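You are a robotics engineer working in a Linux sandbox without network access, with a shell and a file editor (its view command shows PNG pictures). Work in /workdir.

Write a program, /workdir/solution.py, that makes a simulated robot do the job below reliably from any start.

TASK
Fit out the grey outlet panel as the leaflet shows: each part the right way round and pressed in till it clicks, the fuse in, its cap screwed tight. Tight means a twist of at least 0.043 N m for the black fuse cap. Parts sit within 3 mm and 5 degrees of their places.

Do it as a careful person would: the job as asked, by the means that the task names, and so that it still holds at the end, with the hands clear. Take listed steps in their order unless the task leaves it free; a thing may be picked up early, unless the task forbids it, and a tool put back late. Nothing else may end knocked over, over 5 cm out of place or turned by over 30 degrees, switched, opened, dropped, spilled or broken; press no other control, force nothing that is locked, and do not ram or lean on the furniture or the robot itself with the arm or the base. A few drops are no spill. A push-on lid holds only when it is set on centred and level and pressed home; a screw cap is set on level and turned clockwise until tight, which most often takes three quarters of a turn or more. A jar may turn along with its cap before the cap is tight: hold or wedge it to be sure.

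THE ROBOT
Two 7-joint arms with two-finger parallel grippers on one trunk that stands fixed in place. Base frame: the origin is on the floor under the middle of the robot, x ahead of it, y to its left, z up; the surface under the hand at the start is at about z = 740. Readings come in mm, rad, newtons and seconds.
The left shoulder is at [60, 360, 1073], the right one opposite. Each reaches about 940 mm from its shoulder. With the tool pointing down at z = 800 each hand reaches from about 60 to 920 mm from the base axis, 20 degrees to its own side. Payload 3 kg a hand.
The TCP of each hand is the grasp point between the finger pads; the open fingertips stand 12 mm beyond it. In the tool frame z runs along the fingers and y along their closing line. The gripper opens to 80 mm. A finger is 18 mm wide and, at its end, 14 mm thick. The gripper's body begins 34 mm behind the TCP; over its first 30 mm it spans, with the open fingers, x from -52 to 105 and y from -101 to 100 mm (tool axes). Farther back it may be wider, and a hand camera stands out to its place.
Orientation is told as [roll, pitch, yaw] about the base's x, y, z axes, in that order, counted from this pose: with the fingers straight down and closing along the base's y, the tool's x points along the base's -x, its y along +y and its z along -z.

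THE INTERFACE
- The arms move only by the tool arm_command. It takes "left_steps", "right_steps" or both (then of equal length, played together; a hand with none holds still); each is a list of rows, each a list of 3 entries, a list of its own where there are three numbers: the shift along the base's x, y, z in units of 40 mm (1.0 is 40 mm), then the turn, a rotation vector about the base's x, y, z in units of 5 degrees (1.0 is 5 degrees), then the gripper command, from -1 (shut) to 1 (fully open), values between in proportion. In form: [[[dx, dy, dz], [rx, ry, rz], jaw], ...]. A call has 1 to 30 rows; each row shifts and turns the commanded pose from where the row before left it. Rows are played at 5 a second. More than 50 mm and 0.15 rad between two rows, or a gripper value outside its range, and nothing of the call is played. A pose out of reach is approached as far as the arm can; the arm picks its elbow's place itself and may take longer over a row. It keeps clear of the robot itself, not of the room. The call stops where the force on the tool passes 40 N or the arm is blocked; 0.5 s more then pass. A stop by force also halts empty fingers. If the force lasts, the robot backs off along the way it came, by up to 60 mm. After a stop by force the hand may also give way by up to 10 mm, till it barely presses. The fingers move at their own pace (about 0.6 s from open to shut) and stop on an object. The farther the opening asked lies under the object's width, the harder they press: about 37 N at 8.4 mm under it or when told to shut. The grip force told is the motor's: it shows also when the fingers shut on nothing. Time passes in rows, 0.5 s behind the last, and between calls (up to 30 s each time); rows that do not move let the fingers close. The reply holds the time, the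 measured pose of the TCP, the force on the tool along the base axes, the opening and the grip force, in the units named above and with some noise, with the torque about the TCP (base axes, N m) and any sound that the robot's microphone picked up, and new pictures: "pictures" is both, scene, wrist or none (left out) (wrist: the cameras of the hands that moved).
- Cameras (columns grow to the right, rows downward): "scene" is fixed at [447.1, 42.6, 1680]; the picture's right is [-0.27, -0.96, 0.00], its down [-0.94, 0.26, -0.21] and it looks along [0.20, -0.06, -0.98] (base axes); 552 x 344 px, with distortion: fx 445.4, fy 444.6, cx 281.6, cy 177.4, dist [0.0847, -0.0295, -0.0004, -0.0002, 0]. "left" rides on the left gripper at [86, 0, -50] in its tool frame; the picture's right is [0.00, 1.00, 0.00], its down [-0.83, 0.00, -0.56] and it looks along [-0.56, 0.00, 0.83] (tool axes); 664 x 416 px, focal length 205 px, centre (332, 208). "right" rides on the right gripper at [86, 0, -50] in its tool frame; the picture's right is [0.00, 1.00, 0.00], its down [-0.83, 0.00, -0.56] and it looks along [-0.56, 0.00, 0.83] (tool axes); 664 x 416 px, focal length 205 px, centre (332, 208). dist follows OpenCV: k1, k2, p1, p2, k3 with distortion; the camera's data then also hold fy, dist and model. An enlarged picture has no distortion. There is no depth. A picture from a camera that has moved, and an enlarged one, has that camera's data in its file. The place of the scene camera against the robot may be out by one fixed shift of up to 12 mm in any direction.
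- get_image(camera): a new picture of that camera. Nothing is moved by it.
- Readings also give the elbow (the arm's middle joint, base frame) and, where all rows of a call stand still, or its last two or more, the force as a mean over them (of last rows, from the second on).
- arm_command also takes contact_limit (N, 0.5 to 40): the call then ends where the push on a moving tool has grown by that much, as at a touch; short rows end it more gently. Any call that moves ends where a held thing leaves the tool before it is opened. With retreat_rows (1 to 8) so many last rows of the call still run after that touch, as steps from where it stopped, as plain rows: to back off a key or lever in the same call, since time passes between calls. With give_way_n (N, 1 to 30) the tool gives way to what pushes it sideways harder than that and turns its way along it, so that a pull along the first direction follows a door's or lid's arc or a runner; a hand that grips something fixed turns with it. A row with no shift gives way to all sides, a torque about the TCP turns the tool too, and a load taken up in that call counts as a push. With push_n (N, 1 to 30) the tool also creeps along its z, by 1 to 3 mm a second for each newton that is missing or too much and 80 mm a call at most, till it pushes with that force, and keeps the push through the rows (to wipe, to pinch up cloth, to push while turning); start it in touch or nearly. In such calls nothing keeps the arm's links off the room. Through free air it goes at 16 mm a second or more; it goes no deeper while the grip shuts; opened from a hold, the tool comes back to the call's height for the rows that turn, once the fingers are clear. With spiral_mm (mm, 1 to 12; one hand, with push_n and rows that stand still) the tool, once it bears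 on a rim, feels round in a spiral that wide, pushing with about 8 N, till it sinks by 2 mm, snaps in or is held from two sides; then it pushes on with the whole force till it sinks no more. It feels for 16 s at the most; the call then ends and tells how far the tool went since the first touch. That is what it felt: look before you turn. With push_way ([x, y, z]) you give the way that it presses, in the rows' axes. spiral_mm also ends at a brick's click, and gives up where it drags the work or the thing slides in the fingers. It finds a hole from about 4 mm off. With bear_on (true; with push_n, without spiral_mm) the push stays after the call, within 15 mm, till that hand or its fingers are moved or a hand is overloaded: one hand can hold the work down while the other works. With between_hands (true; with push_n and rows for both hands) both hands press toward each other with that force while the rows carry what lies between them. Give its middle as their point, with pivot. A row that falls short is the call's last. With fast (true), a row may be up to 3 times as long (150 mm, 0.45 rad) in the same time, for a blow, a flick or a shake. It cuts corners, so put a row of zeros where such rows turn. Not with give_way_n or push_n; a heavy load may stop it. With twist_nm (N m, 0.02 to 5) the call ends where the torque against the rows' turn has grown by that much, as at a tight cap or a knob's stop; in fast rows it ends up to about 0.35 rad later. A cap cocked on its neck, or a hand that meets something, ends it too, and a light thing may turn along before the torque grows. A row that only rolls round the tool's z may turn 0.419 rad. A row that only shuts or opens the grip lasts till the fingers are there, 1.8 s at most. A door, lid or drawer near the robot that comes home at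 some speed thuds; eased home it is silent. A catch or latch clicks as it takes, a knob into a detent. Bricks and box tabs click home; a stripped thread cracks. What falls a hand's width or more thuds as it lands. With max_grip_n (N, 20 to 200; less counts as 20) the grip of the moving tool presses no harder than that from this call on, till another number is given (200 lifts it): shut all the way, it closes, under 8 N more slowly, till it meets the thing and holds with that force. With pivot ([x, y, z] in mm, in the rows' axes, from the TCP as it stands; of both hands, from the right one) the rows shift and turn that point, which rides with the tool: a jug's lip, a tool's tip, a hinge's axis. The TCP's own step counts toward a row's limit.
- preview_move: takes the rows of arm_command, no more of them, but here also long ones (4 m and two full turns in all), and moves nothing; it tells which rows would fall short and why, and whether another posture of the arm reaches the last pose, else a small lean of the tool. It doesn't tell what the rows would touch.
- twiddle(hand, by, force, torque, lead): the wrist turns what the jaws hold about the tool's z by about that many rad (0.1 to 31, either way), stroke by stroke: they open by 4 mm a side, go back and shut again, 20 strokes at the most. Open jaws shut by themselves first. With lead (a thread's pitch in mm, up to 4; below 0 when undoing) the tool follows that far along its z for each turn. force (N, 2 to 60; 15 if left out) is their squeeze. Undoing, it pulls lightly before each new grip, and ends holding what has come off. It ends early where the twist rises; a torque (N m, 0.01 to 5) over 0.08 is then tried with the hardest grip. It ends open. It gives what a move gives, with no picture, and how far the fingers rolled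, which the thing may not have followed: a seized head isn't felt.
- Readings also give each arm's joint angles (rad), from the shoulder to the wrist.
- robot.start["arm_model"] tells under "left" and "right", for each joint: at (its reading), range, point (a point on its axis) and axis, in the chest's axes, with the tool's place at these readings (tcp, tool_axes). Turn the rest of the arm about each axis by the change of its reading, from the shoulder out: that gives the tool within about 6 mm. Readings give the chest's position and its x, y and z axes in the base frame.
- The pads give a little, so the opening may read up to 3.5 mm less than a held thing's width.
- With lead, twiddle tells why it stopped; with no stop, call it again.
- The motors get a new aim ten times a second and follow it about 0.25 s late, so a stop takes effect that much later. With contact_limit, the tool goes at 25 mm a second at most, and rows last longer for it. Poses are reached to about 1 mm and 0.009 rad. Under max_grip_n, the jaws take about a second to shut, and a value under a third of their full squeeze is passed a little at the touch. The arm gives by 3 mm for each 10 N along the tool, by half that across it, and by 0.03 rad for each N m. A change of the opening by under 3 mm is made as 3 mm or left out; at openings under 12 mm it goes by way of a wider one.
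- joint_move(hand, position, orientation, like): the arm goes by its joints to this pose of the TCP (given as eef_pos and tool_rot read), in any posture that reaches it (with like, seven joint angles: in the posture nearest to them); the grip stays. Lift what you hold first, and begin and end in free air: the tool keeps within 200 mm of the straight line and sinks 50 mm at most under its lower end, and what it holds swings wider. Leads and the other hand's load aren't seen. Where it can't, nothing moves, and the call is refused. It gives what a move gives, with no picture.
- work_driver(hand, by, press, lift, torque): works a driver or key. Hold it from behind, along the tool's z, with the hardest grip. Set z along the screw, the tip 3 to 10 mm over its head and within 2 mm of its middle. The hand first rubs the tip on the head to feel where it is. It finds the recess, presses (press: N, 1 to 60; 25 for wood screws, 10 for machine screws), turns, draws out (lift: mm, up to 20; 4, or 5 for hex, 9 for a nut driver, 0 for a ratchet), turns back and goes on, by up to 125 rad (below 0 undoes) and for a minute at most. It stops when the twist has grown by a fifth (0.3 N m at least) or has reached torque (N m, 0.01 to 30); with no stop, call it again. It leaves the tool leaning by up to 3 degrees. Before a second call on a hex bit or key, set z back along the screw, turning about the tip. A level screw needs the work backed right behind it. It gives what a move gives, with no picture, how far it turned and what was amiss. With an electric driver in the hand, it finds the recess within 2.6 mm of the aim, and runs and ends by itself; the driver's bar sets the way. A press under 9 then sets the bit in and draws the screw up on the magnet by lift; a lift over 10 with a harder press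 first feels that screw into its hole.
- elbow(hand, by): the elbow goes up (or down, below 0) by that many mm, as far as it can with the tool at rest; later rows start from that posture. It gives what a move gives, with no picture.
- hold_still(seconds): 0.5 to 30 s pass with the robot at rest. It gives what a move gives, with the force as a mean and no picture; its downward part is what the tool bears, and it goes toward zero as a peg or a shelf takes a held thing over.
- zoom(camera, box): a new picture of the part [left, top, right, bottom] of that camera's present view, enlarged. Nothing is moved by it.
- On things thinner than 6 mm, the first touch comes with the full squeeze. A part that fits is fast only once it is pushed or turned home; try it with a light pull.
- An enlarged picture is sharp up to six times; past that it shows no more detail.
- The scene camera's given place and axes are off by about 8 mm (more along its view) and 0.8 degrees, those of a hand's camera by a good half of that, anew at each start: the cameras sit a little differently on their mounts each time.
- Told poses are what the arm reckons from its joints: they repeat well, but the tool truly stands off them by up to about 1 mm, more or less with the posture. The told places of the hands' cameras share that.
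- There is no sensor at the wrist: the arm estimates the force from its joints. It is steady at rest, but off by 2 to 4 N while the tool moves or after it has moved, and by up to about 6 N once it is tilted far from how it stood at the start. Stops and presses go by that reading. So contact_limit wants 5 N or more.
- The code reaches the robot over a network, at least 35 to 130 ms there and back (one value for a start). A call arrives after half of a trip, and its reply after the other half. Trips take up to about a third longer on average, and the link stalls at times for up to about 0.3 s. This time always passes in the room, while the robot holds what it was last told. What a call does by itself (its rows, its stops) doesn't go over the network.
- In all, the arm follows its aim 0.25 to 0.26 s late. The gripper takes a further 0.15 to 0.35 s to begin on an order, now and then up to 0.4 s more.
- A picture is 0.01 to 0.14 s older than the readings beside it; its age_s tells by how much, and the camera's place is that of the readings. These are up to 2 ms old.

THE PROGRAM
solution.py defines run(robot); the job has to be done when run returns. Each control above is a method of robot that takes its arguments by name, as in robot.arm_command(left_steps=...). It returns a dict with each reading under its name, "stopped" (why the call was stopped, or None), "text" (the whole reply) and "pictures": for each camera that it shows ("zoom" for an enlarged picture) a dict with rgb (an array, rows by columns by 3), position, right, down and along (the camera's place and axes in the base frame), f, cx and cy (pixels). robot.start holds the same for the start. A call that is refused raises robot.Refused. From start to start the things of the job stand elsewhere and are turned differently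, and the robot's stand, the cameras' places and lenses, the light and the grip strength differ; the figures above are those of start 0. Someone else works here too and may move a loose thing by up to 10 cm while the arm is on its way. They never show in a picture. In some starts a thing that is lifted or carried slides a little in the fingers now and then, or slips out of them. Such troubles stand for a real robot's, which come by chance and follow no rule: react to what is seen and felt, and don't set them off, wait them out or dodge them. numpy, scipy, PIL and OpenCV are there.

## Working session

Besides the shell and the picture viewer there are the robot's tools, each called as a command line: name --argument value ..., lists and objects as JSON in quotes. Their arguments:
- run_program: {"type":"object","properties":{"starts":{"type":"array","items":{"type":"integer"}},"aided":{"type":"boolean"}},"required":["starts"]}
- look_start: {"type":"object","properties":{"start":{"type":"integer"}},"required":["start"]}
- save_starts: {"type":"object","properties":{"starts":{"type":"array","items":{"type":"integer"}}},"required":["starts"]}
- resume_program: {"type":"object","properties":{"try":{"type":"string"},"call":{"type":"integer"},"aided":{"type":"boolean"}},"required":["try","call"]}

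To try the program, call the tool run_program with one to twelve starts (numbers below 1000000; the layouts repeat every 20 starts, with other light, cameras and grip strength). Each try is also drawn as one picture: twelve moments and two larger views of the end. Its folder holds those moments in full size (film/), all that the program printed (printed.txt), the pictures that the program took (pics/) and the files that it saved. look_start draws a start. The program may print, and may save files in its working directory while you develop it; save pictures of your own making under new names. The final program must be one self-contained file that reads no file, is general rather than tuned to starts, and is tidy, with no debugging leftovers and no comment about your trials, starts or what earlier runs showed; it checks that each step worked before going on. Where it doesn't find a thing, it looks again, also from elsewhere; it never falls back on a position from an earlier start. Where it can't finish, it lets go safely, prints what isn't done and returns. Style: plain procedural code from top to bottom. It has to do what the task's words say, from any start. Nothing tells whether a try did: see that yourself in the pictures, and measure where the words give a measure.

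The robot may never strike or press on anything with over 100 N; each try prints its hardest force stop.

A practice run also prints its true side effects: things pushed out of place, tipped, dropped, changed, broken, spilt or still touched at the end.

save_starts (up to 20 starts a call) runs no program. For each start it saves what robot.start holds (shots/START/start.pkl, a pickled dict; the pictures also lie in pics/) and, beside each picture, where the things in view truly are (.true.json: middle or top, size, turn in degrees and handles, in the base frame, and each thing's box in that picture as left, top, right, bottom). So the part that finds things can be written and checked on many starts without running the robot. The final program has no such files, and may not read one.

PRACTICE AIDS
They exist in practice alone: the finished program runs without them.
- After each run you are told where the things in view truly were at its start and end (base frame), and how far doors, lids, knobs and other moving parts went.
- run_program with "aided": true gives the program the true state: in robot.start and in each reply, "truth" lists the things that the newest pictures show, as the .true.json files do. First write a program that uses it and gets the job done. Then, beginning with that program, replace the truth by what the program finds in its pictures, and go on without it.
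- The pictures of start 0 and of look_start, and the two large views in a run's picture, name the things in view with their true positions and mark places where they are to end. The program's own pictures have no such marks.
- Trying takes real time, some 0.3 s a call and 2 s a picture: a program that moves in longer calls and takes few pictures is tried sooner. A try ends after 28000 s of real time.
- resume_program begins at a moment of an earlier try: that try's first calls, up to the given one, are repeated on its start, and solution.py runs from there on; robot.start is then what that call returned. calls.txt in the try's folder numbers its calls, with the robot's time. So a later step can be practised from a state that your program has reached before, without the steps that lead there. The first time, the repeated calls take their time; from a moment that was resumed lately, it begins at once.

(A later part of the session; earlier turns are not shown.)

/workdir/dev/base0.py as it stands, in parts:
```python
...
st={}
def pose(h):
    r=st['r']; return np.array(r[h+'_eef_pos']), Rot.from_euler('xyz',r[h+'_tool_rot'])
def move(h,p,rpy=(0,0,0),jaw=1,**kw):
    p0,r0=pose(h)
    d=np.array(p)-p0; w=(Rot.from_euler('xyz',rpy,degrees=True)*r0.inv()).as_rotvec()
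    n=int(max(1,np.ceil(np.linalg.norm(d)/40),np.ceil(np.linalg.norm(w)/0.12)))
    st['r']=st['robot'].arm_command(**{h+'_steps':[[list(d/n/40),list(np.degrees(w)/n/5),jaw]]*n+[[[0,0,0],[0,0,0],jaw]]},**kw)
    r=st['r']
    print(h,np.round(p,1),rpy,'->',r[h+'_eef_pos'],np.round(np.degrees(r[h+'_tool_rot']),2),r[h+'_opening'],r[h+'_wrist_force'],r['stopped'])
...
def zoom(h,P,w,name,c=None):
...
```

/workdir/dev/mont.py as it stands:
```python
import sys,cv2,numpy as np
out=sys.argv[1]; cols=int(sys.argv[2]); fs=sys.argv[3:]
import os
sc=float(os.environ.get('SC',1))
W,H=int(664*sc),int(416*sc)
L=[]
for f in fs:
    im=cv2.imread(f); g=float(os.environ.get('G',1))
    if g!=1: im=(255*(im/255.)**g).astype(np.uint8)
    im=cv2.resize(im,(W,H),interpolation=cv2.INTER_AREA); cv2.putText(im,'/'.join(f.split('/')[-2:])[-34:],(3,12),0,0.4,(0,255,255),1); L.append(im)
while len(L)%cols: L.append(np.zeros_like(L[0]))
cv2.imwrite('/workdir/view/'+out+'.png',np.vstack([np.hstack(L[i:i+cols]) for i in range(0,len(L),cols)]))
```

View /workdir/view/m.png

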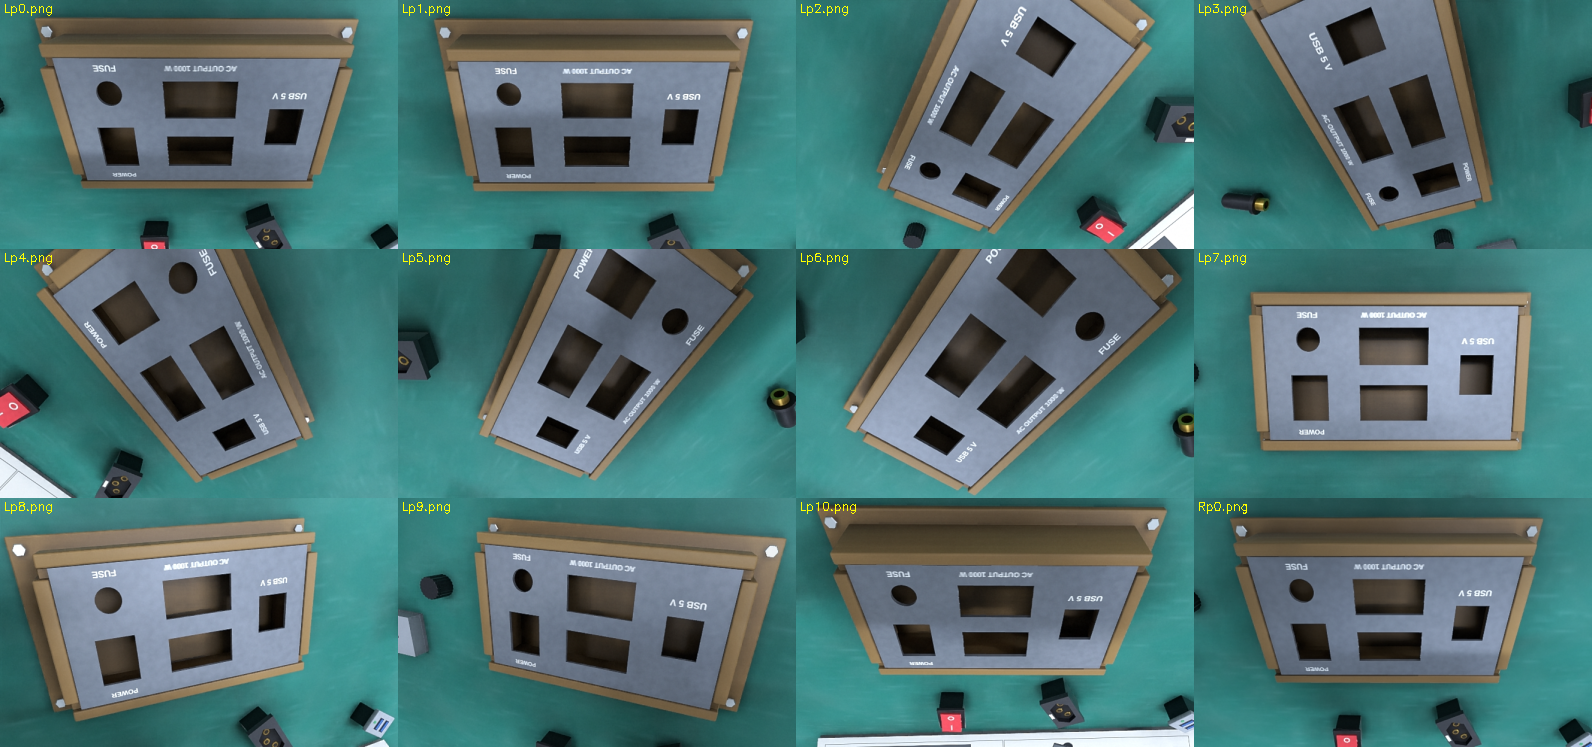

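View /workdir/view/m2.png

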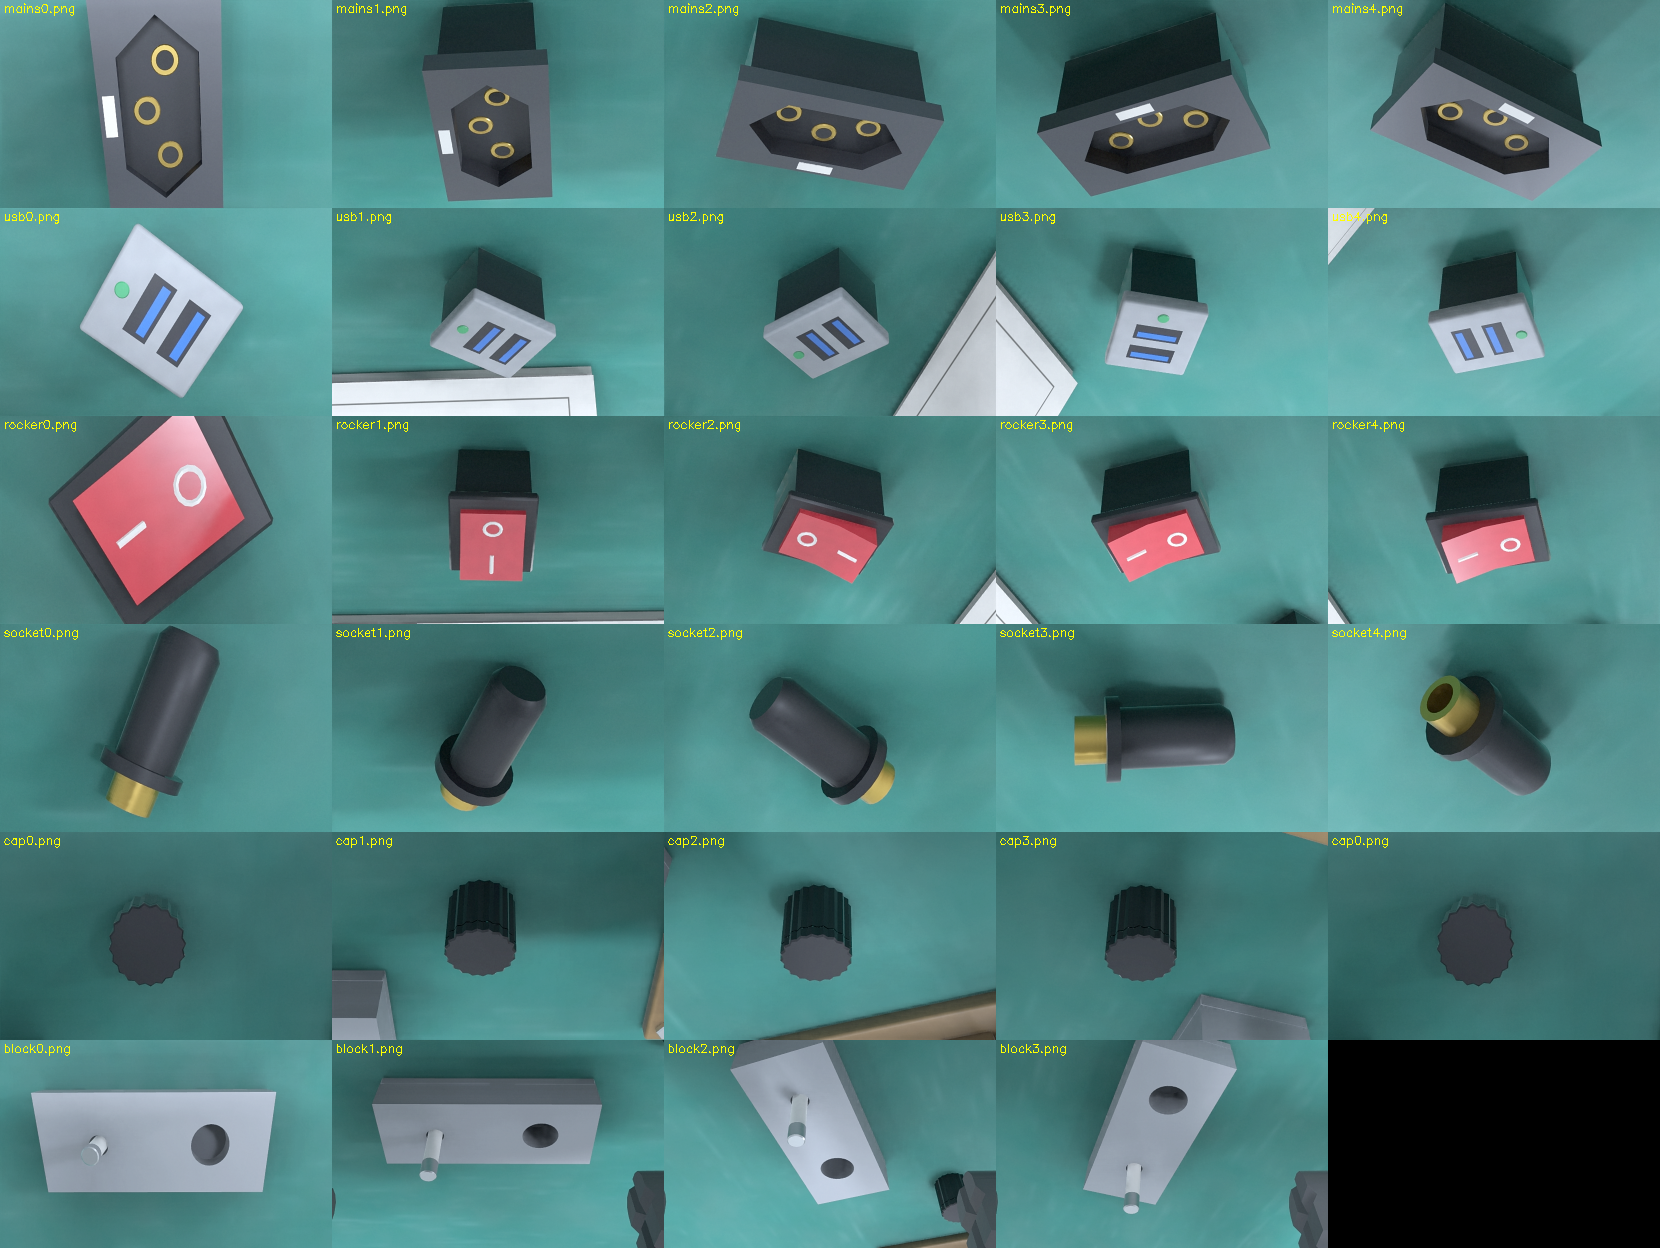

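```bash
cd /workdir; cat > dev/off.py <<'EOF'
import numpy as np, cv2, pickle
from scipy.spatial.transform import Rotation as Rot
from scipy.ndimage import map_coordinates, gaussian_filter
from scipy.optimize import least_squares
def load(n):
    d=pickle.load(open(n+'.pkl','rb')); d['rgb']=cv2.imread(n+'.png')[:,:,::-1].copy()
    R=np.array([d['right'],d['down'],d['along']]).T
    d['R']=Rot.from_matrix(R).as_matrix(); d['p']=np.array(d['position'],float)
    return d
def corr(d,c):
    e=dict(d); e['p']=d['p']+d['R']@c[:3]; e['R']=d['R']@Rot.from_rotvec(c[3:6]).as_matrix()
    if len(c)>6: e['f']=d['f']*(1+c[6])
    return e
def proj(d,P):
    q=(np.asarray(P)-d['p'])@d['R']
    return np.stack([d['cx']-.5+d['f']*q[...,0]/q[...,2],d['cy']-.5+d['f']*q[...,1]/q[...,2]],-1)
def ortho(d,c,ex,ey,hw,hh,s):
    u,v=np.meshgrid((np.arange(int(2*hw*s))+.5)/s-hw,(np.arange(int(2*hh*s))+.5)/s-hh)
    P=np.array(c)+u[...,None]*np.array(ex)+v[...,None]*np.array(ey)
    q=proj(d,P).astype(np.float32)
    return cv2.remap(d['rgb'],q[...,0],q[...,1],cv2.INTER_LINEAR)
def grid(im,hw,hh,s,step=5):
    im=im.copy()
    for k in range(-int(hw//step)*step,int(hw)+1,step):
        x=int((k+hw)*s); im[::4,x:x+1]=(255,255,0); cv2.putText(im,str(k),(x-8,10),0,0.35,(255,255,0),1)
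    for k in range(-int(hh//step)*step,int(hh)+1,step):
        y=int((k+hh)*s); im[y:y+1,::4]=(255,255,0); cv2.putText(im,str(k),(0,y),0,0.35,(255,255,0),1)
    return im
EOF
python3 - <<'EOF'
import sys; sys.path.insert(0,'dev')
from off import *
d=load('runs/004_start0/Lp7')
im=ortho(d,[630,30,776],[0,-1,0],[-1,0,0],95,60,7)
cv2.imwrite('view/m.png',grid(im,95,60,7,10)[:,:,::-1])
EOF
```

```text
(no output)
```

View /workdir/view/m.png

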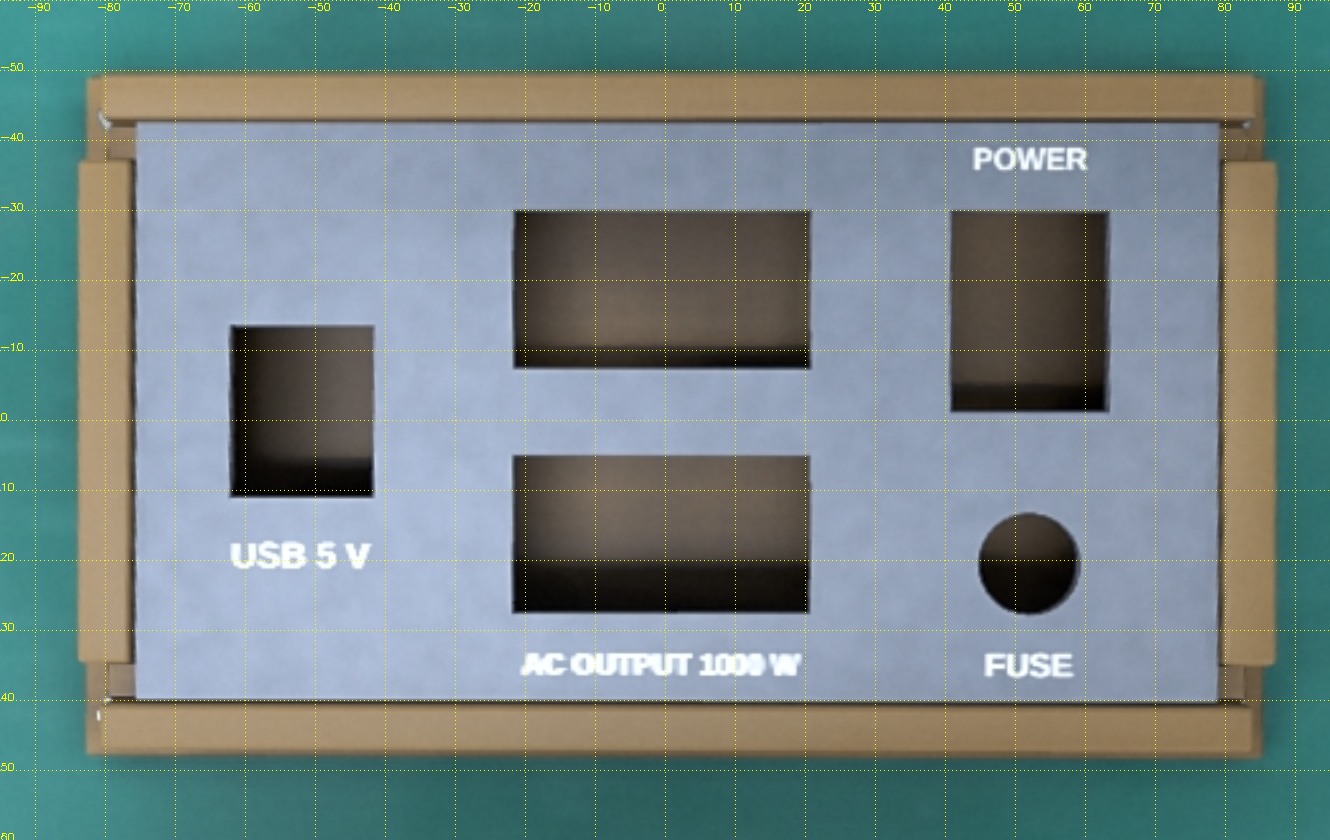

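```bash
cd /workdir; cat > dev/ba_panel.py <<'EOF'
import sys; sys.path.insert(0,'/workdir/dev')
from off import *
np.set_printoptions(precision=3,suppress=True,linewidth=200)
G0=np.array([17,2.2,21.8,41, -17,2.2,21.8,41, 0,52,23.8,20, 14,-48.8,27.8,22, -21,-48.8,14.1])
def model(G):
    P=[];N=[]
    for k in range(4):
        x,y,a,b=G[4*k:4*k+4]
        for t in np.linspace(-.42,.42,12):
            for s in (-1,1):
                P+= [[x+s*a/2,y+t*b,0],[x+t*a,y+s*b/2,0]]; N+=[[s,0,0],[0,s,0]]
    x,y,D=G[16:19]
    for t in np.arange(32)*np.pi/16:
        P.append([x+D/2*np.cos(t),y+D/2*np.sin(t),0]);N.append([np.cos(t),np.sin(t),0])
    return np.array(P,float),np.array(N,float)
def place(q,P): return P@Rot.from_rotvec([q[4],q[5],q[3]]).as_matrix().T+q[:3]
def search(d,W,Wn,rng):
    p=proj(d,W); tn=np.cross(Wn,[0,0,1]); t=proj(d,W+tn*.1)-p; t/=np.linalg.norm(t,axis=1)[:,None]
    n=np.stack([-t[:,1],t[:,0]],1); n*=np.sign(((proj(d,W+Wn*.1)-p)*n).sum(1))[:,None]
    s=np.arange(-rng,rng+.01,.5)
    prof=0
    for o in (-2,-1,0,1,2):
        Q=p[:,None]+n[:,None]*s[None,:,None]+t[:,None]*o
        prof=prof+map_coordinates(d['g'],[Q[...,1],Q[...,0]],order=1,mode='nearest')/5
    g=np.gradient(prof,axis=1); i=np.clip(g.argmax(1),1,len(s)-2); r=np.arange(len(i))
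    a,b,c=g[r,i-1],g[r,i],g[r,i+1]
    off=s[i]+.5*np.clip(.5*(a-c)/np.minimum(a-2*b+c,-1e-9),-1,1)
    ok=(b>2)&(p[:,0]>8)&(p[:,0]<656)&(p[:,1]>8)&(p[:,1]<408)
    return p+n*off[:,None],n,ok
def solve(V,free_f=False,free_g=True,G=G0):
    for d in V: d['g']=gaussian_filter(d['rgb'][...,2].astype(float),.8)
    x=np.r_[np.zeros(7),630,30,776,0,0,0,G]
    for rng in (30,20,10,5,4,4):
        P,N=model(x[13:]); obs=[]
        for d in V:
            obs.append(search(corr(d,x[:7]),place(x[7:13],P),N,rng))
        def res(x,pri=True):
            P,N=model(x[13:]); W=place(x[7:13],P); r=[]
            for d,(m,n,ok) in zip(V,obs): r.append((((proj(corr(d,x[:7]),W)-m)*n).sum(1))[ok])
            if not pri: return r
            wg=(.3 if free_g and rng<10 else 300)
            return np.concatenate(r+[(x[13:]-G)*wg,[x[6]*(1 if free_f else 1e5)],x[11:13]*1e5])
        x=least_squares(res,x,loss='soft_l1',f_scale=max(.5,rng/8),x_scale='jac').x
    print('cam',x[:3],np.degrees(x[3:6]),'f',x[6],'panel',x[7:10],np.degrees(x[10]))
    print(' G',x[13:])
    print(' rms',np.array([np.sqrt(np.mean(r**2)) for r in res(x,False)]))
    return x
if __name__=='__main__':
  out={}
  for h in 'LR':
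    V=[load(f'/workdir/runs/004_start0/{h}p{i}') for i in range(11)]
    out[h]=solve(V); solve(V,True)
  pickle.dump(out,open('/workdir/dev/cal0.pkl','wb'))
EOF
python3 dev/ba_panel.py
```

```text
cam [ 0.065 -1.553  6.183] [ 0.022  0.542 -0.879] f -1.6640581491890477e-08 panel [630.489  29.961 776.842] 0.9090938055715022
 G [ 16.864   2.098  21.704  40.929 -16.875   2.092  21.745  40.968   0.011  51.738  23.683  19.756  13.86  -48.599  27.669  21.734 -20.859 -48.528  13.831]
 rms [1.289 1.156 0.857 0.738 1.154 0.203 0.536 0.299 0.639 0.689 0.954]
cam [ 0.067 -1.528  6.093] [ 0.012  0.543 -0.879] f -0.0018853942415852521 panel [630.486  29.942 776.856] 0.9078290314079729
 G [ 16.906   2.121  21.752  41.025 -16.911   2.114  21.796  41.059   0.014  51.871  23.737  19.798  13.894 -48.688  27.731  21.778 -20.902 -48.616  13.859]
 rms [1.28  1.134 0.857 0.736 1.15  0.206 0.535 0.299 0.644 0.699 0.97 ]
cam [ 4.998 -2.76  -1.671] [-0.573 -0.146 -0.102] f 9.208315538036677e-08 panel [629.032  29.651 775.013] 0.0693197586795906
 G [ 17.012   2.18   21.894  41.239 -17.011   2.173  21.984  41.267   0.022  52.207  23.871  19.909  14.022 -48.881  27.912  21.816 -21.045 -48.877  13.946]
 rms [0.763 0.714 0.366 0.482 1.19  0.754 1.017 0.202 0.35  0.813 0.674]
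cam [ 4.958 -2.747 -1.47 ] [-0.51  -0.152 -0.056] f 0.008256044520491019 panel [629.067  29.732 775.009] 0.026429531366049197
 G [ 16.844   2.088  21.682  40.847 -16.871   2.078  21.793  40.897   0.017  51.689  23.666  19.759  13.884 -48.52   27.664  21.645 -20.874 -48.533  13.829]
 rms [0.77  0.689 0.364 0.449 1.198 0.718 0.998 0.225 0.364 0.83  0.736]
```

```bash
cd /workdir; python3 - <<'EOF'
import sys; sys.path.insert(0,'dev')
from off import *
C=pickle.load(open('dev/cal0.pkl','rb'))
out=[]
def o(n,c,yaw,h='L',hw=26,hh=20):
    d=corr(load('runs/004_start0/'+n),C[h][:6]); a=np.radians(yaw+(0.9 if h=='L' else 0))
    c=np.array(c,float); c[2]+=C[h][9]-776
    ex=np.array([np.cos(a),np.sin(a),0]); ey=np.array([np.sin(a),-np.cos(a),0])
    im=ortho(d,c,ex,ey,hw,hh,10); im=(255*(im/255.)**.7).astype(np.uint8)
    out.append(grid(im,hw,hh,10))
for i in (0,2,3): o('mains%d'%i,[655,258,764],-176)
for i in (0,2,3): o('usb%d'%i,[764,216,764],-34)
for i in (0,2,3): o('rocker%d'%i,[760,-9,764],-92)
for i in (0,3,4): o('socket%d'%i,[482,-7,749],156)
cv2.imwrite('view/m.png',np.vstack([np.hstack(out[i:i+3]) for i in range(0,12,3)])[:,:,::-1])
EOF
```

```text
(no output)
```

View /workdir/view/m.png

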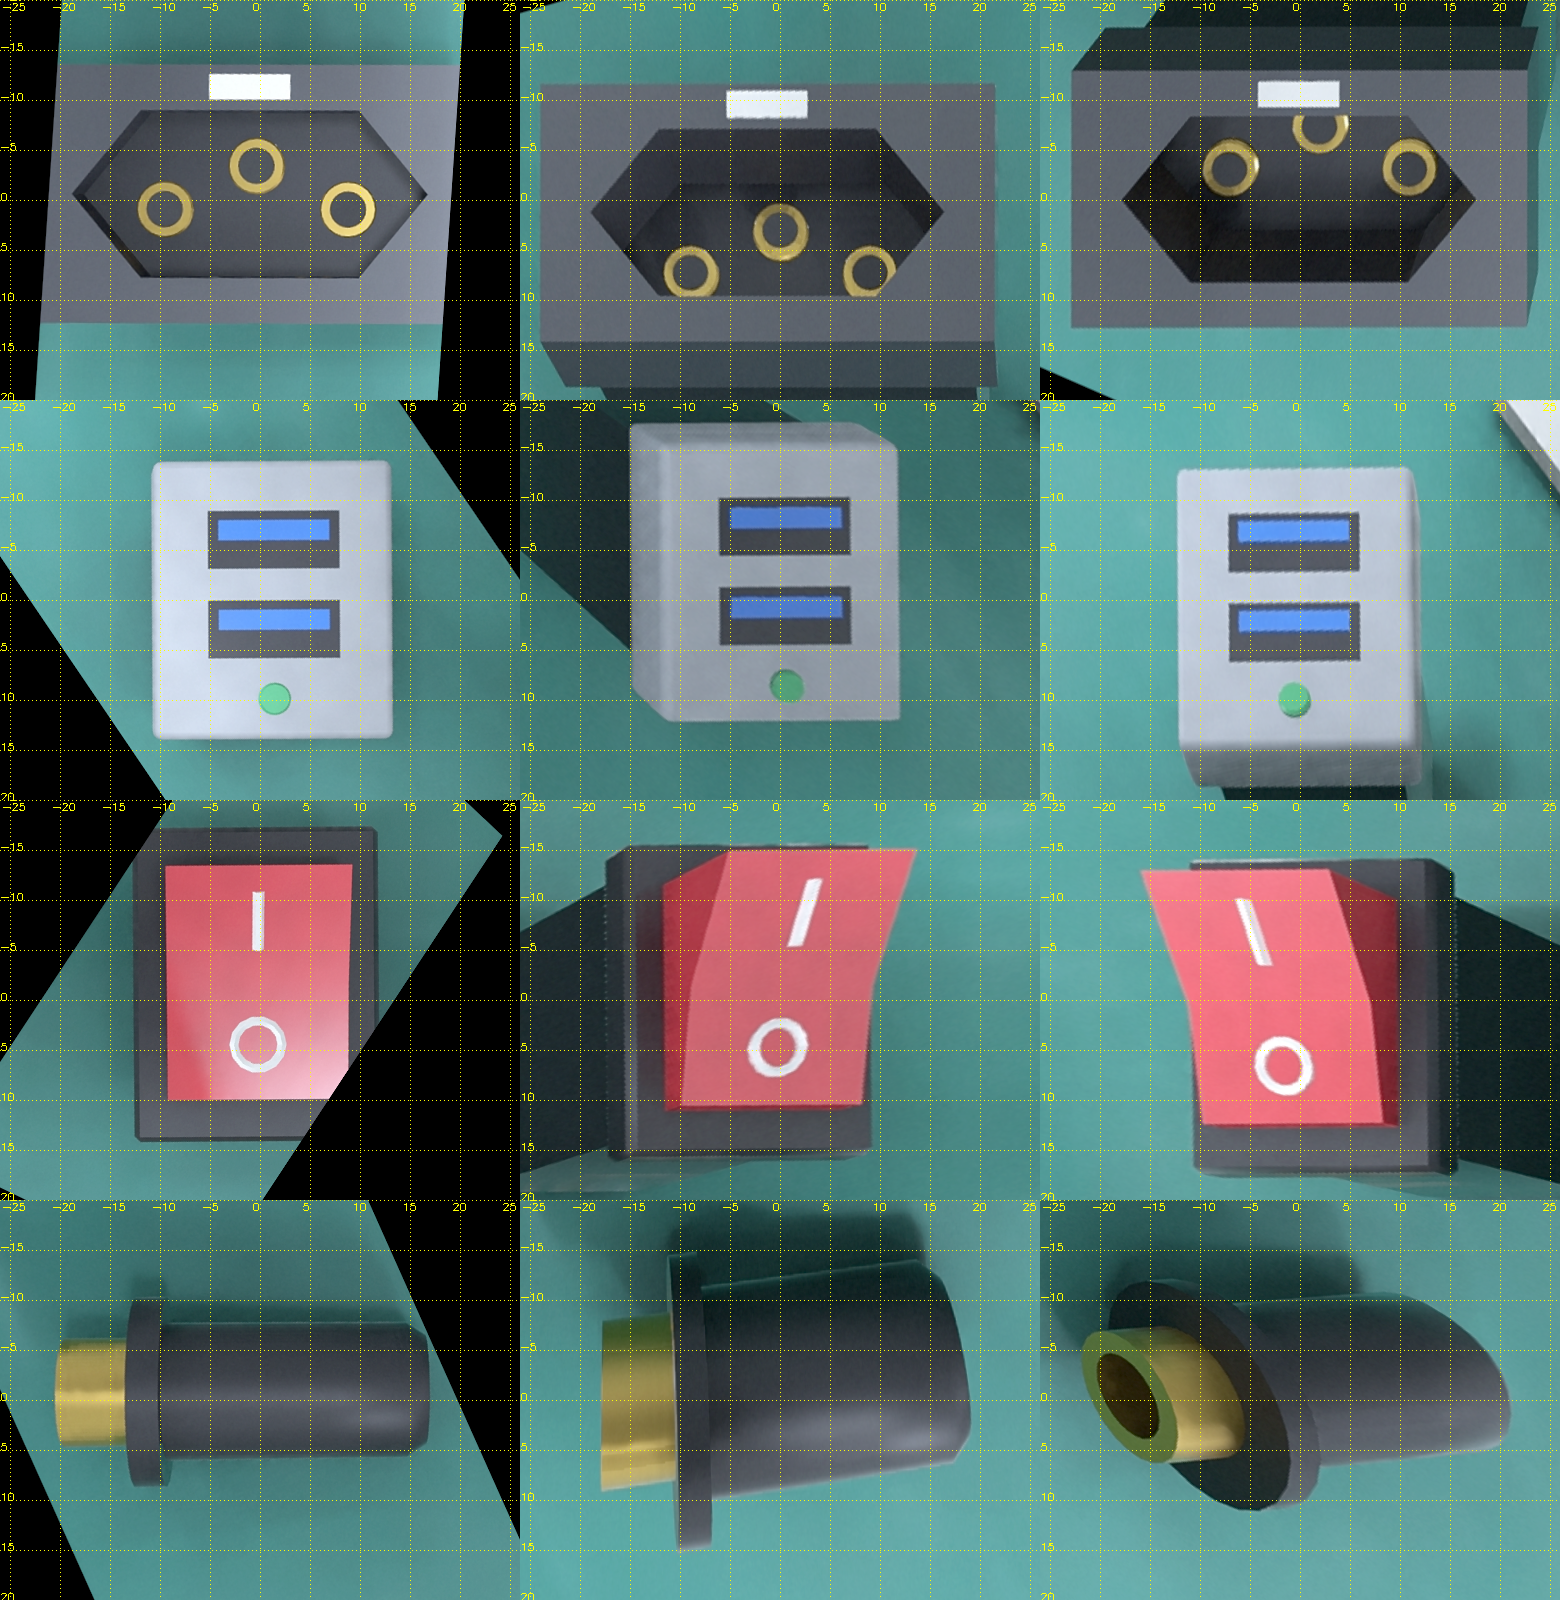

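```bash
cd /workdir; cat dev/base0.py > solution.py; cat >> solution.py <<'EOF'
def rep(h,tag=''):
    r=st['r']
    extra=[l for l in r['text'].split('\n') if not l.startswith(('left','right','chest','time_s'))]
    print(tag,r['time_s'],r[h+'_eef_pos'],np.round(np.degrees(r[h+'_tool_rot']),2),'open',r[h+'_opening'],r[h+'_grip_force'],'F',r[h+'_wrist_force'],r[h+'_torque'],r['stopped'],extra)
def rows(h,rw,tag='',**kw):
    st['r']=st['robot'].arm_command(**{h+'_steps':[[[v/40 for v in a],[v/5 for v in b],j] for a,b,j in rw]},**kw); rep(h,tag)
Z=[0,0,0]
J=lambda mm: mm/40-1
def tcp(h): return pose(h)[0]
def run(robot):
    st['r']=robot.start; st['robot']=robot
    h='left'
    move(h,[655,258,800],(0,0,-86),J(60))
    for i in range(3): rows(h,[(Z,Z,J(60))],'zero')
    for i in range(6): rows(h,[([.2,0,0],Z,J(60))],'x+.2')
    for i in range(6): rows(h,[([0,-.2,0],[0,0,.2],J(60))],'y-.2')
    for i in range(3): rows(h,[([0,0,0],[0,-.3,0],J(60))],'ry-.3')
    for i in range(3):
        move(h,[655,258,800],(0,0,-86),J(60))
    move(h,[655,258,770],(0,0,-86),J(60))
    move(h,[655,258,770],(0,0,-86),J(60))
    zoom(h,tcp(h)+[0,0,-8],80,'a0')
    rows(h,[(Z,Z,-1)],'shut')
    rows(h,[(Z,Z,-1)],'shut')
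    zoom(h,tcp(h)+[0,0,-8],80,'a1')
    move(h,[655,258,825],(0,0,-86),-1); rep(h)
    zoom(h,tcp(h)+[0,0,-8],80,'a2')
    move(h,[647,32.1,812],(0,0,0),-1)
    move(h,[647,32.1,809],(0,0,0),-1)
    move(h,[647,32.1,809],(0,0,0),-1)
    zoom(h,tcp(h)+[0,0,-16],80,'a3')
    rows(h,[([0,0,-2],Z,-1)]*11,'down',contact_limit=6)
    zoom(h,tcp(h)+[0,0,-16],80,'a4')
    rows(h,[(Z,Z,-1)]*2,'spiral',push_n=12,spiral_mm=4)
    zoom(h,tcp(h)+[0,0,-16],80,'a5')
    rows(h,[(Z,Z,J(54))],'open')
    rows(h,[([0,0,20],Z,J(54))],'up')
    zoom(h,[647,32,778],80,'a6')
    rows(h,[(Z,Z,J(16))]*2,'narrow')
    rows(h,[([0,0,-2],Z,J(16))]*15,'down',contact_limit=6)
    for i in range(6): rows(h,[([0,0,-1.5],Z,J(16))]+[(Z,Z,J(16))]*2,'press')
    rows(h,[([0,0,20],Z,J(54))],'up')
    zoom(h,[647,32,778],80,'a7')
EOF
```

```text
(no output)
```

run_program --starts '[0]' --aided true

```text
start 0: the program ran to its end; ended at 56 s after 51 calls; force stops 0; side effects: none; picture: runs/005_start0/film.png
truly, at the start (base frame, mm): white cartridge fuse middle [675.0, -212.0, 760.0], turned 90.0 degrees; black mains outlet middle [746.0, 94.0, 752.0], turned -151.0 degrees; black mains outlet middle [655.0, 258.0, 752.0], turned -176.0 degrees; grey usb module middle [764.0, 216.0, 752.0], turned -34.0 degrees; red rocker middle [760.0, -9.0, 754.0], turned -92.0 degrees; black fuse socket middle [482.0, -7.0, 749.0], turned 156.0 degrees; black fuse cap middle [629.0, -116.0, 748.0], turned 112.0 degrees; grey outlet panel middle [630.0, 30.0, 775.0], turned -90.0 degrees
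truly, at the end (base frame, mm): white cartridge fuse middle [675.0, -212.0, 760.0], turned 90.0 degrees; black mains outlet middle [746.0, 94.0, 752.0], turned -151.0 degrees; black mains outlet middle [647.0, 32.0, 770.0], turned -90.0 degrees; grey usb module middle [764.0, 216.0, 752.0], turned -34.0 degrees; red rocker middle [760.0, -9.0, 754.0], turned -92.0 degrees; black fuse socket middle [482.0, -7.0, 749.0], turned 156.0 degrees; black fuse cap middle [629.0, -116.0, 748.0], turned 112.0 degrees; grey outlet panel middle [630.0, 30.0, 775.0], turned -90.0 degrees; leaflet middle [914.0, 47.0, 873.0], turned -87.0 degrees
, 0, 0) -> [647.3, 31.7, 808.6] [-0.17  0.11  0.11] 45.1 [0.9, -0.3, 0.9] None
down 35.6 [647.5, 32.1, 789.1] [-0.11  0.    0.11] open 45.1 37.0 F [0.3, 0.9, 1.7] [-0.14, -0.02, 0.08] stopped in row 11 (left hand): the force on the tool changed by as much as was asked; the commanded pose now lies on the row's line, as far along as the tool got ["stopped in row 11 (left hand): the force on the tool changed by as much as was asked; the commanded pose now lies on the row's line, as far along as the tool got"]
spiral 40.6 [648.9, 31.7, 789.0] [-0.11  0.34  0.11] open 45.1 37.4 F [-0.4, 0.9, -0.1] [-0.22, -0.05, -0.03] stopped in row 2 (left hand): it sank and bears again, or is held from two sides; the commanded pose is now the measured one ['the left tool went since the first touch: [1.3, -0.4, 0.1]', 'stopped in row 2 (left hand): it sank and bears again, or is held from two sides; the commanded pose is now the measured one']
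open 41.9 [648.9, 31.7, 789.0] [-0.11  0.34  0.17] open 54.1 0.1 F [0.0, 0.8, -0.7] [-0.23, -0.05, -0.04] None []
up 42.6 [649.1, 31.8, 808.4] [0.   0.34 0.11] open 54.1 0.0 F [0.7, 0.4, -0.4] [-0.11, 0.02, -0.13] None []
narrow 44.5 [649.3, 31.8, 808.6] [0.   0.23 0.11] open 16.1 0.1 F [0.6, 0.8, -0.2] [-0.15, 0.01, -0.11] None []
down 47.0 [649.5, 31.7, 794.8] [0.   0.23 0.17] open 16.1 0.1 F [0.1, 0.8, -0.3] [-0.06, -0.07, -0.06] stopped in row 9 (left hand): the force on the tool changed by as much as was asked; the commanded pose now lies on the row's line, as far along as the tool got ["stopped in row 9 (left hand): the force on the tool changed by as much as was asked; the commanded pose now lies on the row's line, as far along as the tool got"]
press 48.2 [649.7, 31.5, 794.7] [-0.11  0.23  0.17] open 16.1 0.2 F [-0.7, 1.5, 3.1] [-0.06, -0.05, -0.05] None []
press 49.4 [649.7, 31.5, 794.7] [-0.11  0.23  0.17] open 16.1 0.1 F [-2.3, 2.6, 5.4] [-0.06, -0.05, -0.06] None []
press 50.6 [649.7, 31.5, 794.7] [-0.11  0.23  0.17] open 16.1 0.4 F [-3.3, 2.9, 7.3] [-0.04, -0.02, -0.05] None []
press 51.8 [649.7, 31.5, 794.6] [-0.11  0.23  0.17] open 16.1 0.2 F [-5.0, 4.0, 11.1] [-0.01, 0.0, -0.02] None []
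press 52.9 [649.7, 31.5, 794.6] [-0.11  0.23  0.17] open 16.1 0.2 F [-5.9, 4.5, 13.2] [0.0, 0.02, -0.05] None []
press 54.1 [649.7, 31.5, 794.5] [-0.11  0.11  0.23] open 16.1 0.1 F [-7.6, 5.7, 17.0] [0.01, 0.06, -0.06] None []
up 55.4 [649.0, 32.1, 805.5] [-0.11  0.11  0.23] open 54.1 0.1 F [-1.1, 0.0, -0.4] [-0.14, -0.22, -0.08] None []
```

```bash
cd /workdir/runs/005_start0; cut -c1-170 printed.txt | head -36; SC=0.6 G=0.8 python3 /workdir/dev/mont.py m 4 a?.png
```

```text
left [655 258 800] (0, 0, -86) -> [654.5, 259.3, 800.3] [ -0.11   0.   -85.89] 60.0 [-0.6, 0.7, 0.9] None
zero 4.4 [654.4, 259.1, 800.6] [ -0.11   0.   -85.89] open 60.0 0.1 F [-0.6, 0.7, 0.9] [-0.18, -0.19, 0.04] None []
zero 5.2 [654.4, 259.1, 800.5] [ -0.11   0.   -85.89] open 60.0 0.1 F [-0.6, 0.7, 0.9] [-0.19, -0.17, 0.04] None []
zero 6.0 [654.4, 259.1, 800.5] [ -0.11   0.   -85.89] open 60.0 0.1 F [-0.6, 0.7, 0.9] [-0.19, -0.19, 0.04] None []
x+.2 6.8 [654.4, 259.1, 800.5] [ -0.11   0.   -85.89] open 60.0 0.0 F [-0.5, 0.7, 0.9] [-0.18, -0.18, 0.03] None []
x+.2 7.5 [654.4, 259.1, 800.5] [ -0.11   0.   -85.89] open 60.0 0.0 F [-0.6, 0.7, 0.9] [-0.19, -0.18, 0.04] None []
x+.2 8.3 [655.5, 258.9, 800.5] [ -0.11   0.   -85.89] open 60.0 0.1 F [-0.5, 1.1, 0.4] [-0.24, -0.13, 0.04] None []
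x+.2 9.1 [655.4, 259.0, 800.5] [ -0.11   0.   -85.89] open 60.0 0.0 F [-0.5, 1.2, 0.4] [-0.25, -0.12, 0.05] None []
x+.2 9.9 [655.4, 259.0, 800.5] [ -0.11   0.   -85.89] open 60.0 0.1 F [-0.6, 1.2, 0.4] [-0.23, -0.13, 0.04] None []
x+.2 10.7 [655.4, 259.0, 800.5] [ -0.11   0.   -85.89] open 60.0 0.1 F [-0.5, 1.2, 0.4] [-0.24, -0.14, 0.04] None []
y-.2 11.5 [655.4, 259.0, 800.5] [ -0.11   0.   -85.89] open 60.0 0.1 F [-0.5, 1.2, 0.4] [-0.25, -0.13, 0.05] None []
y-.2 12.2 [655.4, 259.0, 800.5] [ -0.11   0.   -85.89] open 60.0 0.1 F [-0.6, 1.2, 0.4] [-0.25, -0.13, 0.04] None []
y-.2 13.0 [655.1, 258.1, 800.5] [-6.000e-02  0.000e+00 -8.531e+01] open 60.0 0.0 F [0.1, 0.4, -0.2] [-0.16, -0.04, 0.05] None []
y-.2 13.8 [655.2, 258.1, 800.6] [ -0.11   0.   -85.37] open 60.0 0.0 F [0.2, 0.4, -0.1] [-0.16, -0.03, 0.06] None []
y-.2 14.6 [656.2, 257.6, 800.8] [ -0.11   0.   -84.8 ] open 60.0 0.0 F [0.3, -0.9, 0.3] [0.03, 0.02, 0.04] None []
y-.2 15.4 [656.1, 257.6, 800.8] [-6.000e-02  0.000e+00 -8.491e+01] open 60.0 0.1 F [0.3, -0.8, 0.3] [0.03, 0.04, 0.03] None []
ry-.3 16.2 [656.1, 257.6, 800.8] [-6.000e-02  0.000e+00 -8.491e+01] open 60.0 0.1 F [0.3, -0.9, 0.4] [0.02, 0.03, 0.03] None []
ry-.3 17.0 [656.0, 257.8, 800.9] [  0.4   -0.11 -84.8 ] open 60.0 0.1 F [1.1, -0.3, 0.5] [-0.04, 0.09, 0.04] None []
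ry-.3 17.8 [656.2, 258.0, 800.8] [  0.92   0.11 -84.91] open 60.0 0.0 F [0.7, 0.6, 0.6] [-0.1, 0.15, 0.04] None []
left [655 258 800] (0, 0, -86) -> [654.9, 257.4, 799.4] [  0.23  -0.29 -85.89] 60.0 [0.3, 0.3, 0.9] None
left [655 258 800] (0, 0, -86) -> [654.3, 258.3, 800.8] [ -0.29  -0.11 -85.89] 60.0 [0.2, 0.7, 0.3] None
left [655 258 800] (0, 0, -86) -> [655.0, 258.1, 799.4] [ -0.11   0.4  -85.89] 60.0 [0.6, 0.9, -0.6] None
left [655 258 770] (0, 0, -86) -> [655.1, 257.6, 769.9] [  0.17  -0.29 -86.4 ] 60.0 [-1.1, 0.5, 1.2] None
left [655 258 770] (0, 0, -86) -> [654.9, 256.9, 770.0] [ -0.11   0.29 -85.89] 60.0 [-2.0, -0.7, -0.2] None
shut 24.8 [655.0, 257.9, 770.1] [-6.000e-02  4.000e-01 -8.577e+01] open 45.1 37.4 F [-0.2, -0.1, 1.0] [-0.03, -0.04, -0.12] None []
shut 25.5 [655.0, 257.9, 770.1] [-6.000e-02  4.000e-01 -8.577e+01] open 45.1 37.0 F [-0.3, -0.1, 0.9] [-0.03, -0.04, -0.12] None []
left [655 258 825] (0, 0, -86) -> [655.1, 258.3, 824.7] [  0.11  -0.29 -85.83] 45.1 [0.1, 0.8, -1.4] None
 26.8 [655.1, 258.3, 824.7] [  0.11  -0.29 -85.83] open 45.1 36.9 F [0.1, 0.8, -1.4] [-0.16, 0.0, 0.0] None []
left [647.   32.1 812. ] (0, 0, 0) -> [647.0, 31.9, 811.6] [-0.23  0.17 -0.52] 45.1 [-0.6, -0.4, -0.3] None
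left [647.   32.1 809. ] (0, 0, 0) -> [647.4, 32.5, 809.6] [0.29 0.   0.11] 45.1 [-0.4, 0.3, 0.3] None
left [647.   32.1 809. ] (0, 0, 0) -> [647.3, 31.7, 808.6] [-0.17  0.11  0.11] 45.1 [0.9, -0.3, 0.9] None
down 35.6 [647.5, 32.1, 789.1] [-0.11  0.    0.11] open 45.1 37.0 F [0.3, 0.9, 1.7] [-0.14, -0.02, 0.08] stopped in row 11 (left hand): the force on the tool changed by a
spiral 40.6 [648.9, 31.7, 789.0] [-0.11  0.34  0.11] open 45.1 37.4 F [-0.4, 0.9, -0.1] [-0.22, -0.05, -0.03] stopped in row 2 (left hand): it sank and bears again, or is
open 41.9 [648.9, 31.7, 789.0] [-0.11  0.34  0.17] open 54.1 0.1 F [0.0, 0.8, -0.7] [-0.23, -0.05, -0.04] None []
up 42.6 [649.1, 31.8, 808.4] [0.   0.34 0.11] open 54.1 0.0 F [0.7, 0.4, -0.4] [-0.11, 0.02, -0.13] None []
narrow 44.5 [649.3, 31.8, 808.6] [0.   0.23 0.11] open 16.1 0.1 F [0.6, 0.8, -0.2] [-0.15, 0.01, -0.11] None []
```

View /workdir/view/m.png

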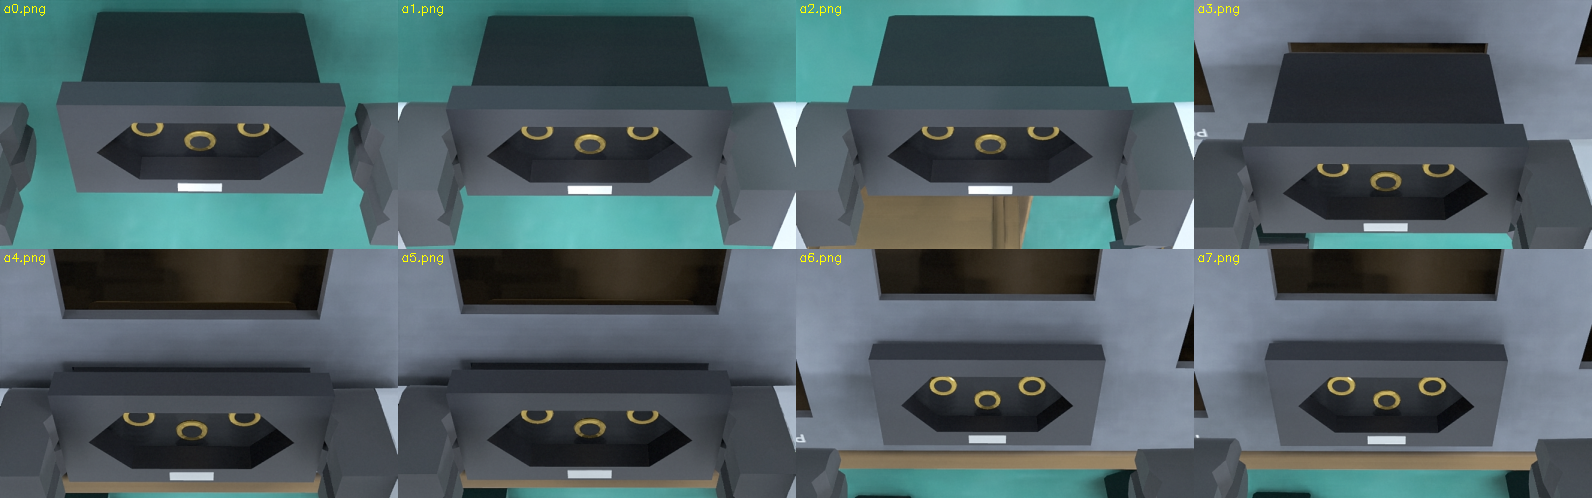

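```bash
cd /workdir; cat >> dev/base0.py <<'EOF'
def rep(h,tag=''):
    r=st['r']
    extra=[l[:110] for l in r['text'].split('\n') if not l.startswith(('left','right','chest','time_s'))]
    print(tag,r['time_s'],r[h+'_eef_pos'],np.round(np.degrees(r[h+'_tool_rot']),1).tolist(),'open',r[h+'_opening'],r[h+'_grip_force'],'F',r[h+'_wrist_force'],r[h+'_torque'],extra)
def rows(h,rw,tag='',**kw):
    st['r']=st['robot'].arm_command(**{h+'_steps':[[[v/40 for v in a],[v/5 for v in b],j] for a,b,j in rw]},**kw); rep(h,tag)
Z=[0,0,0]
J=lambda mm: mm/40-1
def tcp(h): return pose(h)[0]
EOF
cat dev/base0.py > solution.py; cat >> solution.py <<'EOF'
def run(robot):
    st['r']=robot.start; st['robot']=robot
    h='left'
    move(h,[655,258,800],(0,0,-86),J(60))
    move(h,[655,258,770],(0,0,-86),J(60))
    rows(h,[(Z,Z,-1)],'shut')
    move(h,[655,258,825],(0,0,-86),-1); rep(h)
    move(h,[647,32.1,812],(0,0,0),-1)
    for off in ((.6,0,0),(-.6,0,0),(1.2,0,0),(-1.2,0,0),(0,.6,0),(0,-.6,0),(0,1.2,0),(0,-1.2,0),(0,0,2),(0,0,-2),(0,0,4),(2,2,0)):
        move(h,[647.5+off[0],32.1+off[1],811],(0,0,off[2]),-1)
        rows(h,[([0,0,-2],Z,-1)]*7,'down %s'%(off,),contact_limit=6)
        if tcp(h)[2]>803:
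            rows(h,[(Z,Z,-1)]*2,'  spiral',push_n=8,spiral_mm=4)
        rows(h,[([0,0,811-tcp(h)[2]],Z,-1)],'  up')
    move(h,[647.5,32.1,811],(0,0,0),-1)
    rows(h,[([0,0,-2],Z,-1)]*11,'down',contact_limit=6)
    rows(h,[(Z,Z,J(54))],'open')
    rows(h,[([0,0,20],Z,J(54))],'up')
    rows(h,[(Z,Z,J(16))],'narrow')
    rows(h,[([0,0,-2],Z,J(16))]*15,'down',contact_limit=6)
    rows(h,[(Z,Z,J(16))]*8,'press',push_n=15)
    rows(h,[(Z,Z,J(16))]*8,'press',push_n=22)
    r=rows(h,[(Z,Z,J(16))]*8,'press',push_n=30)
    print(st['r'].keys())
    rows(h,[([0,0,20],Z,J(54))],'up')
    zoom(h,[647,32,778],80,'a7')
EOF
```

```text
(no output)
```

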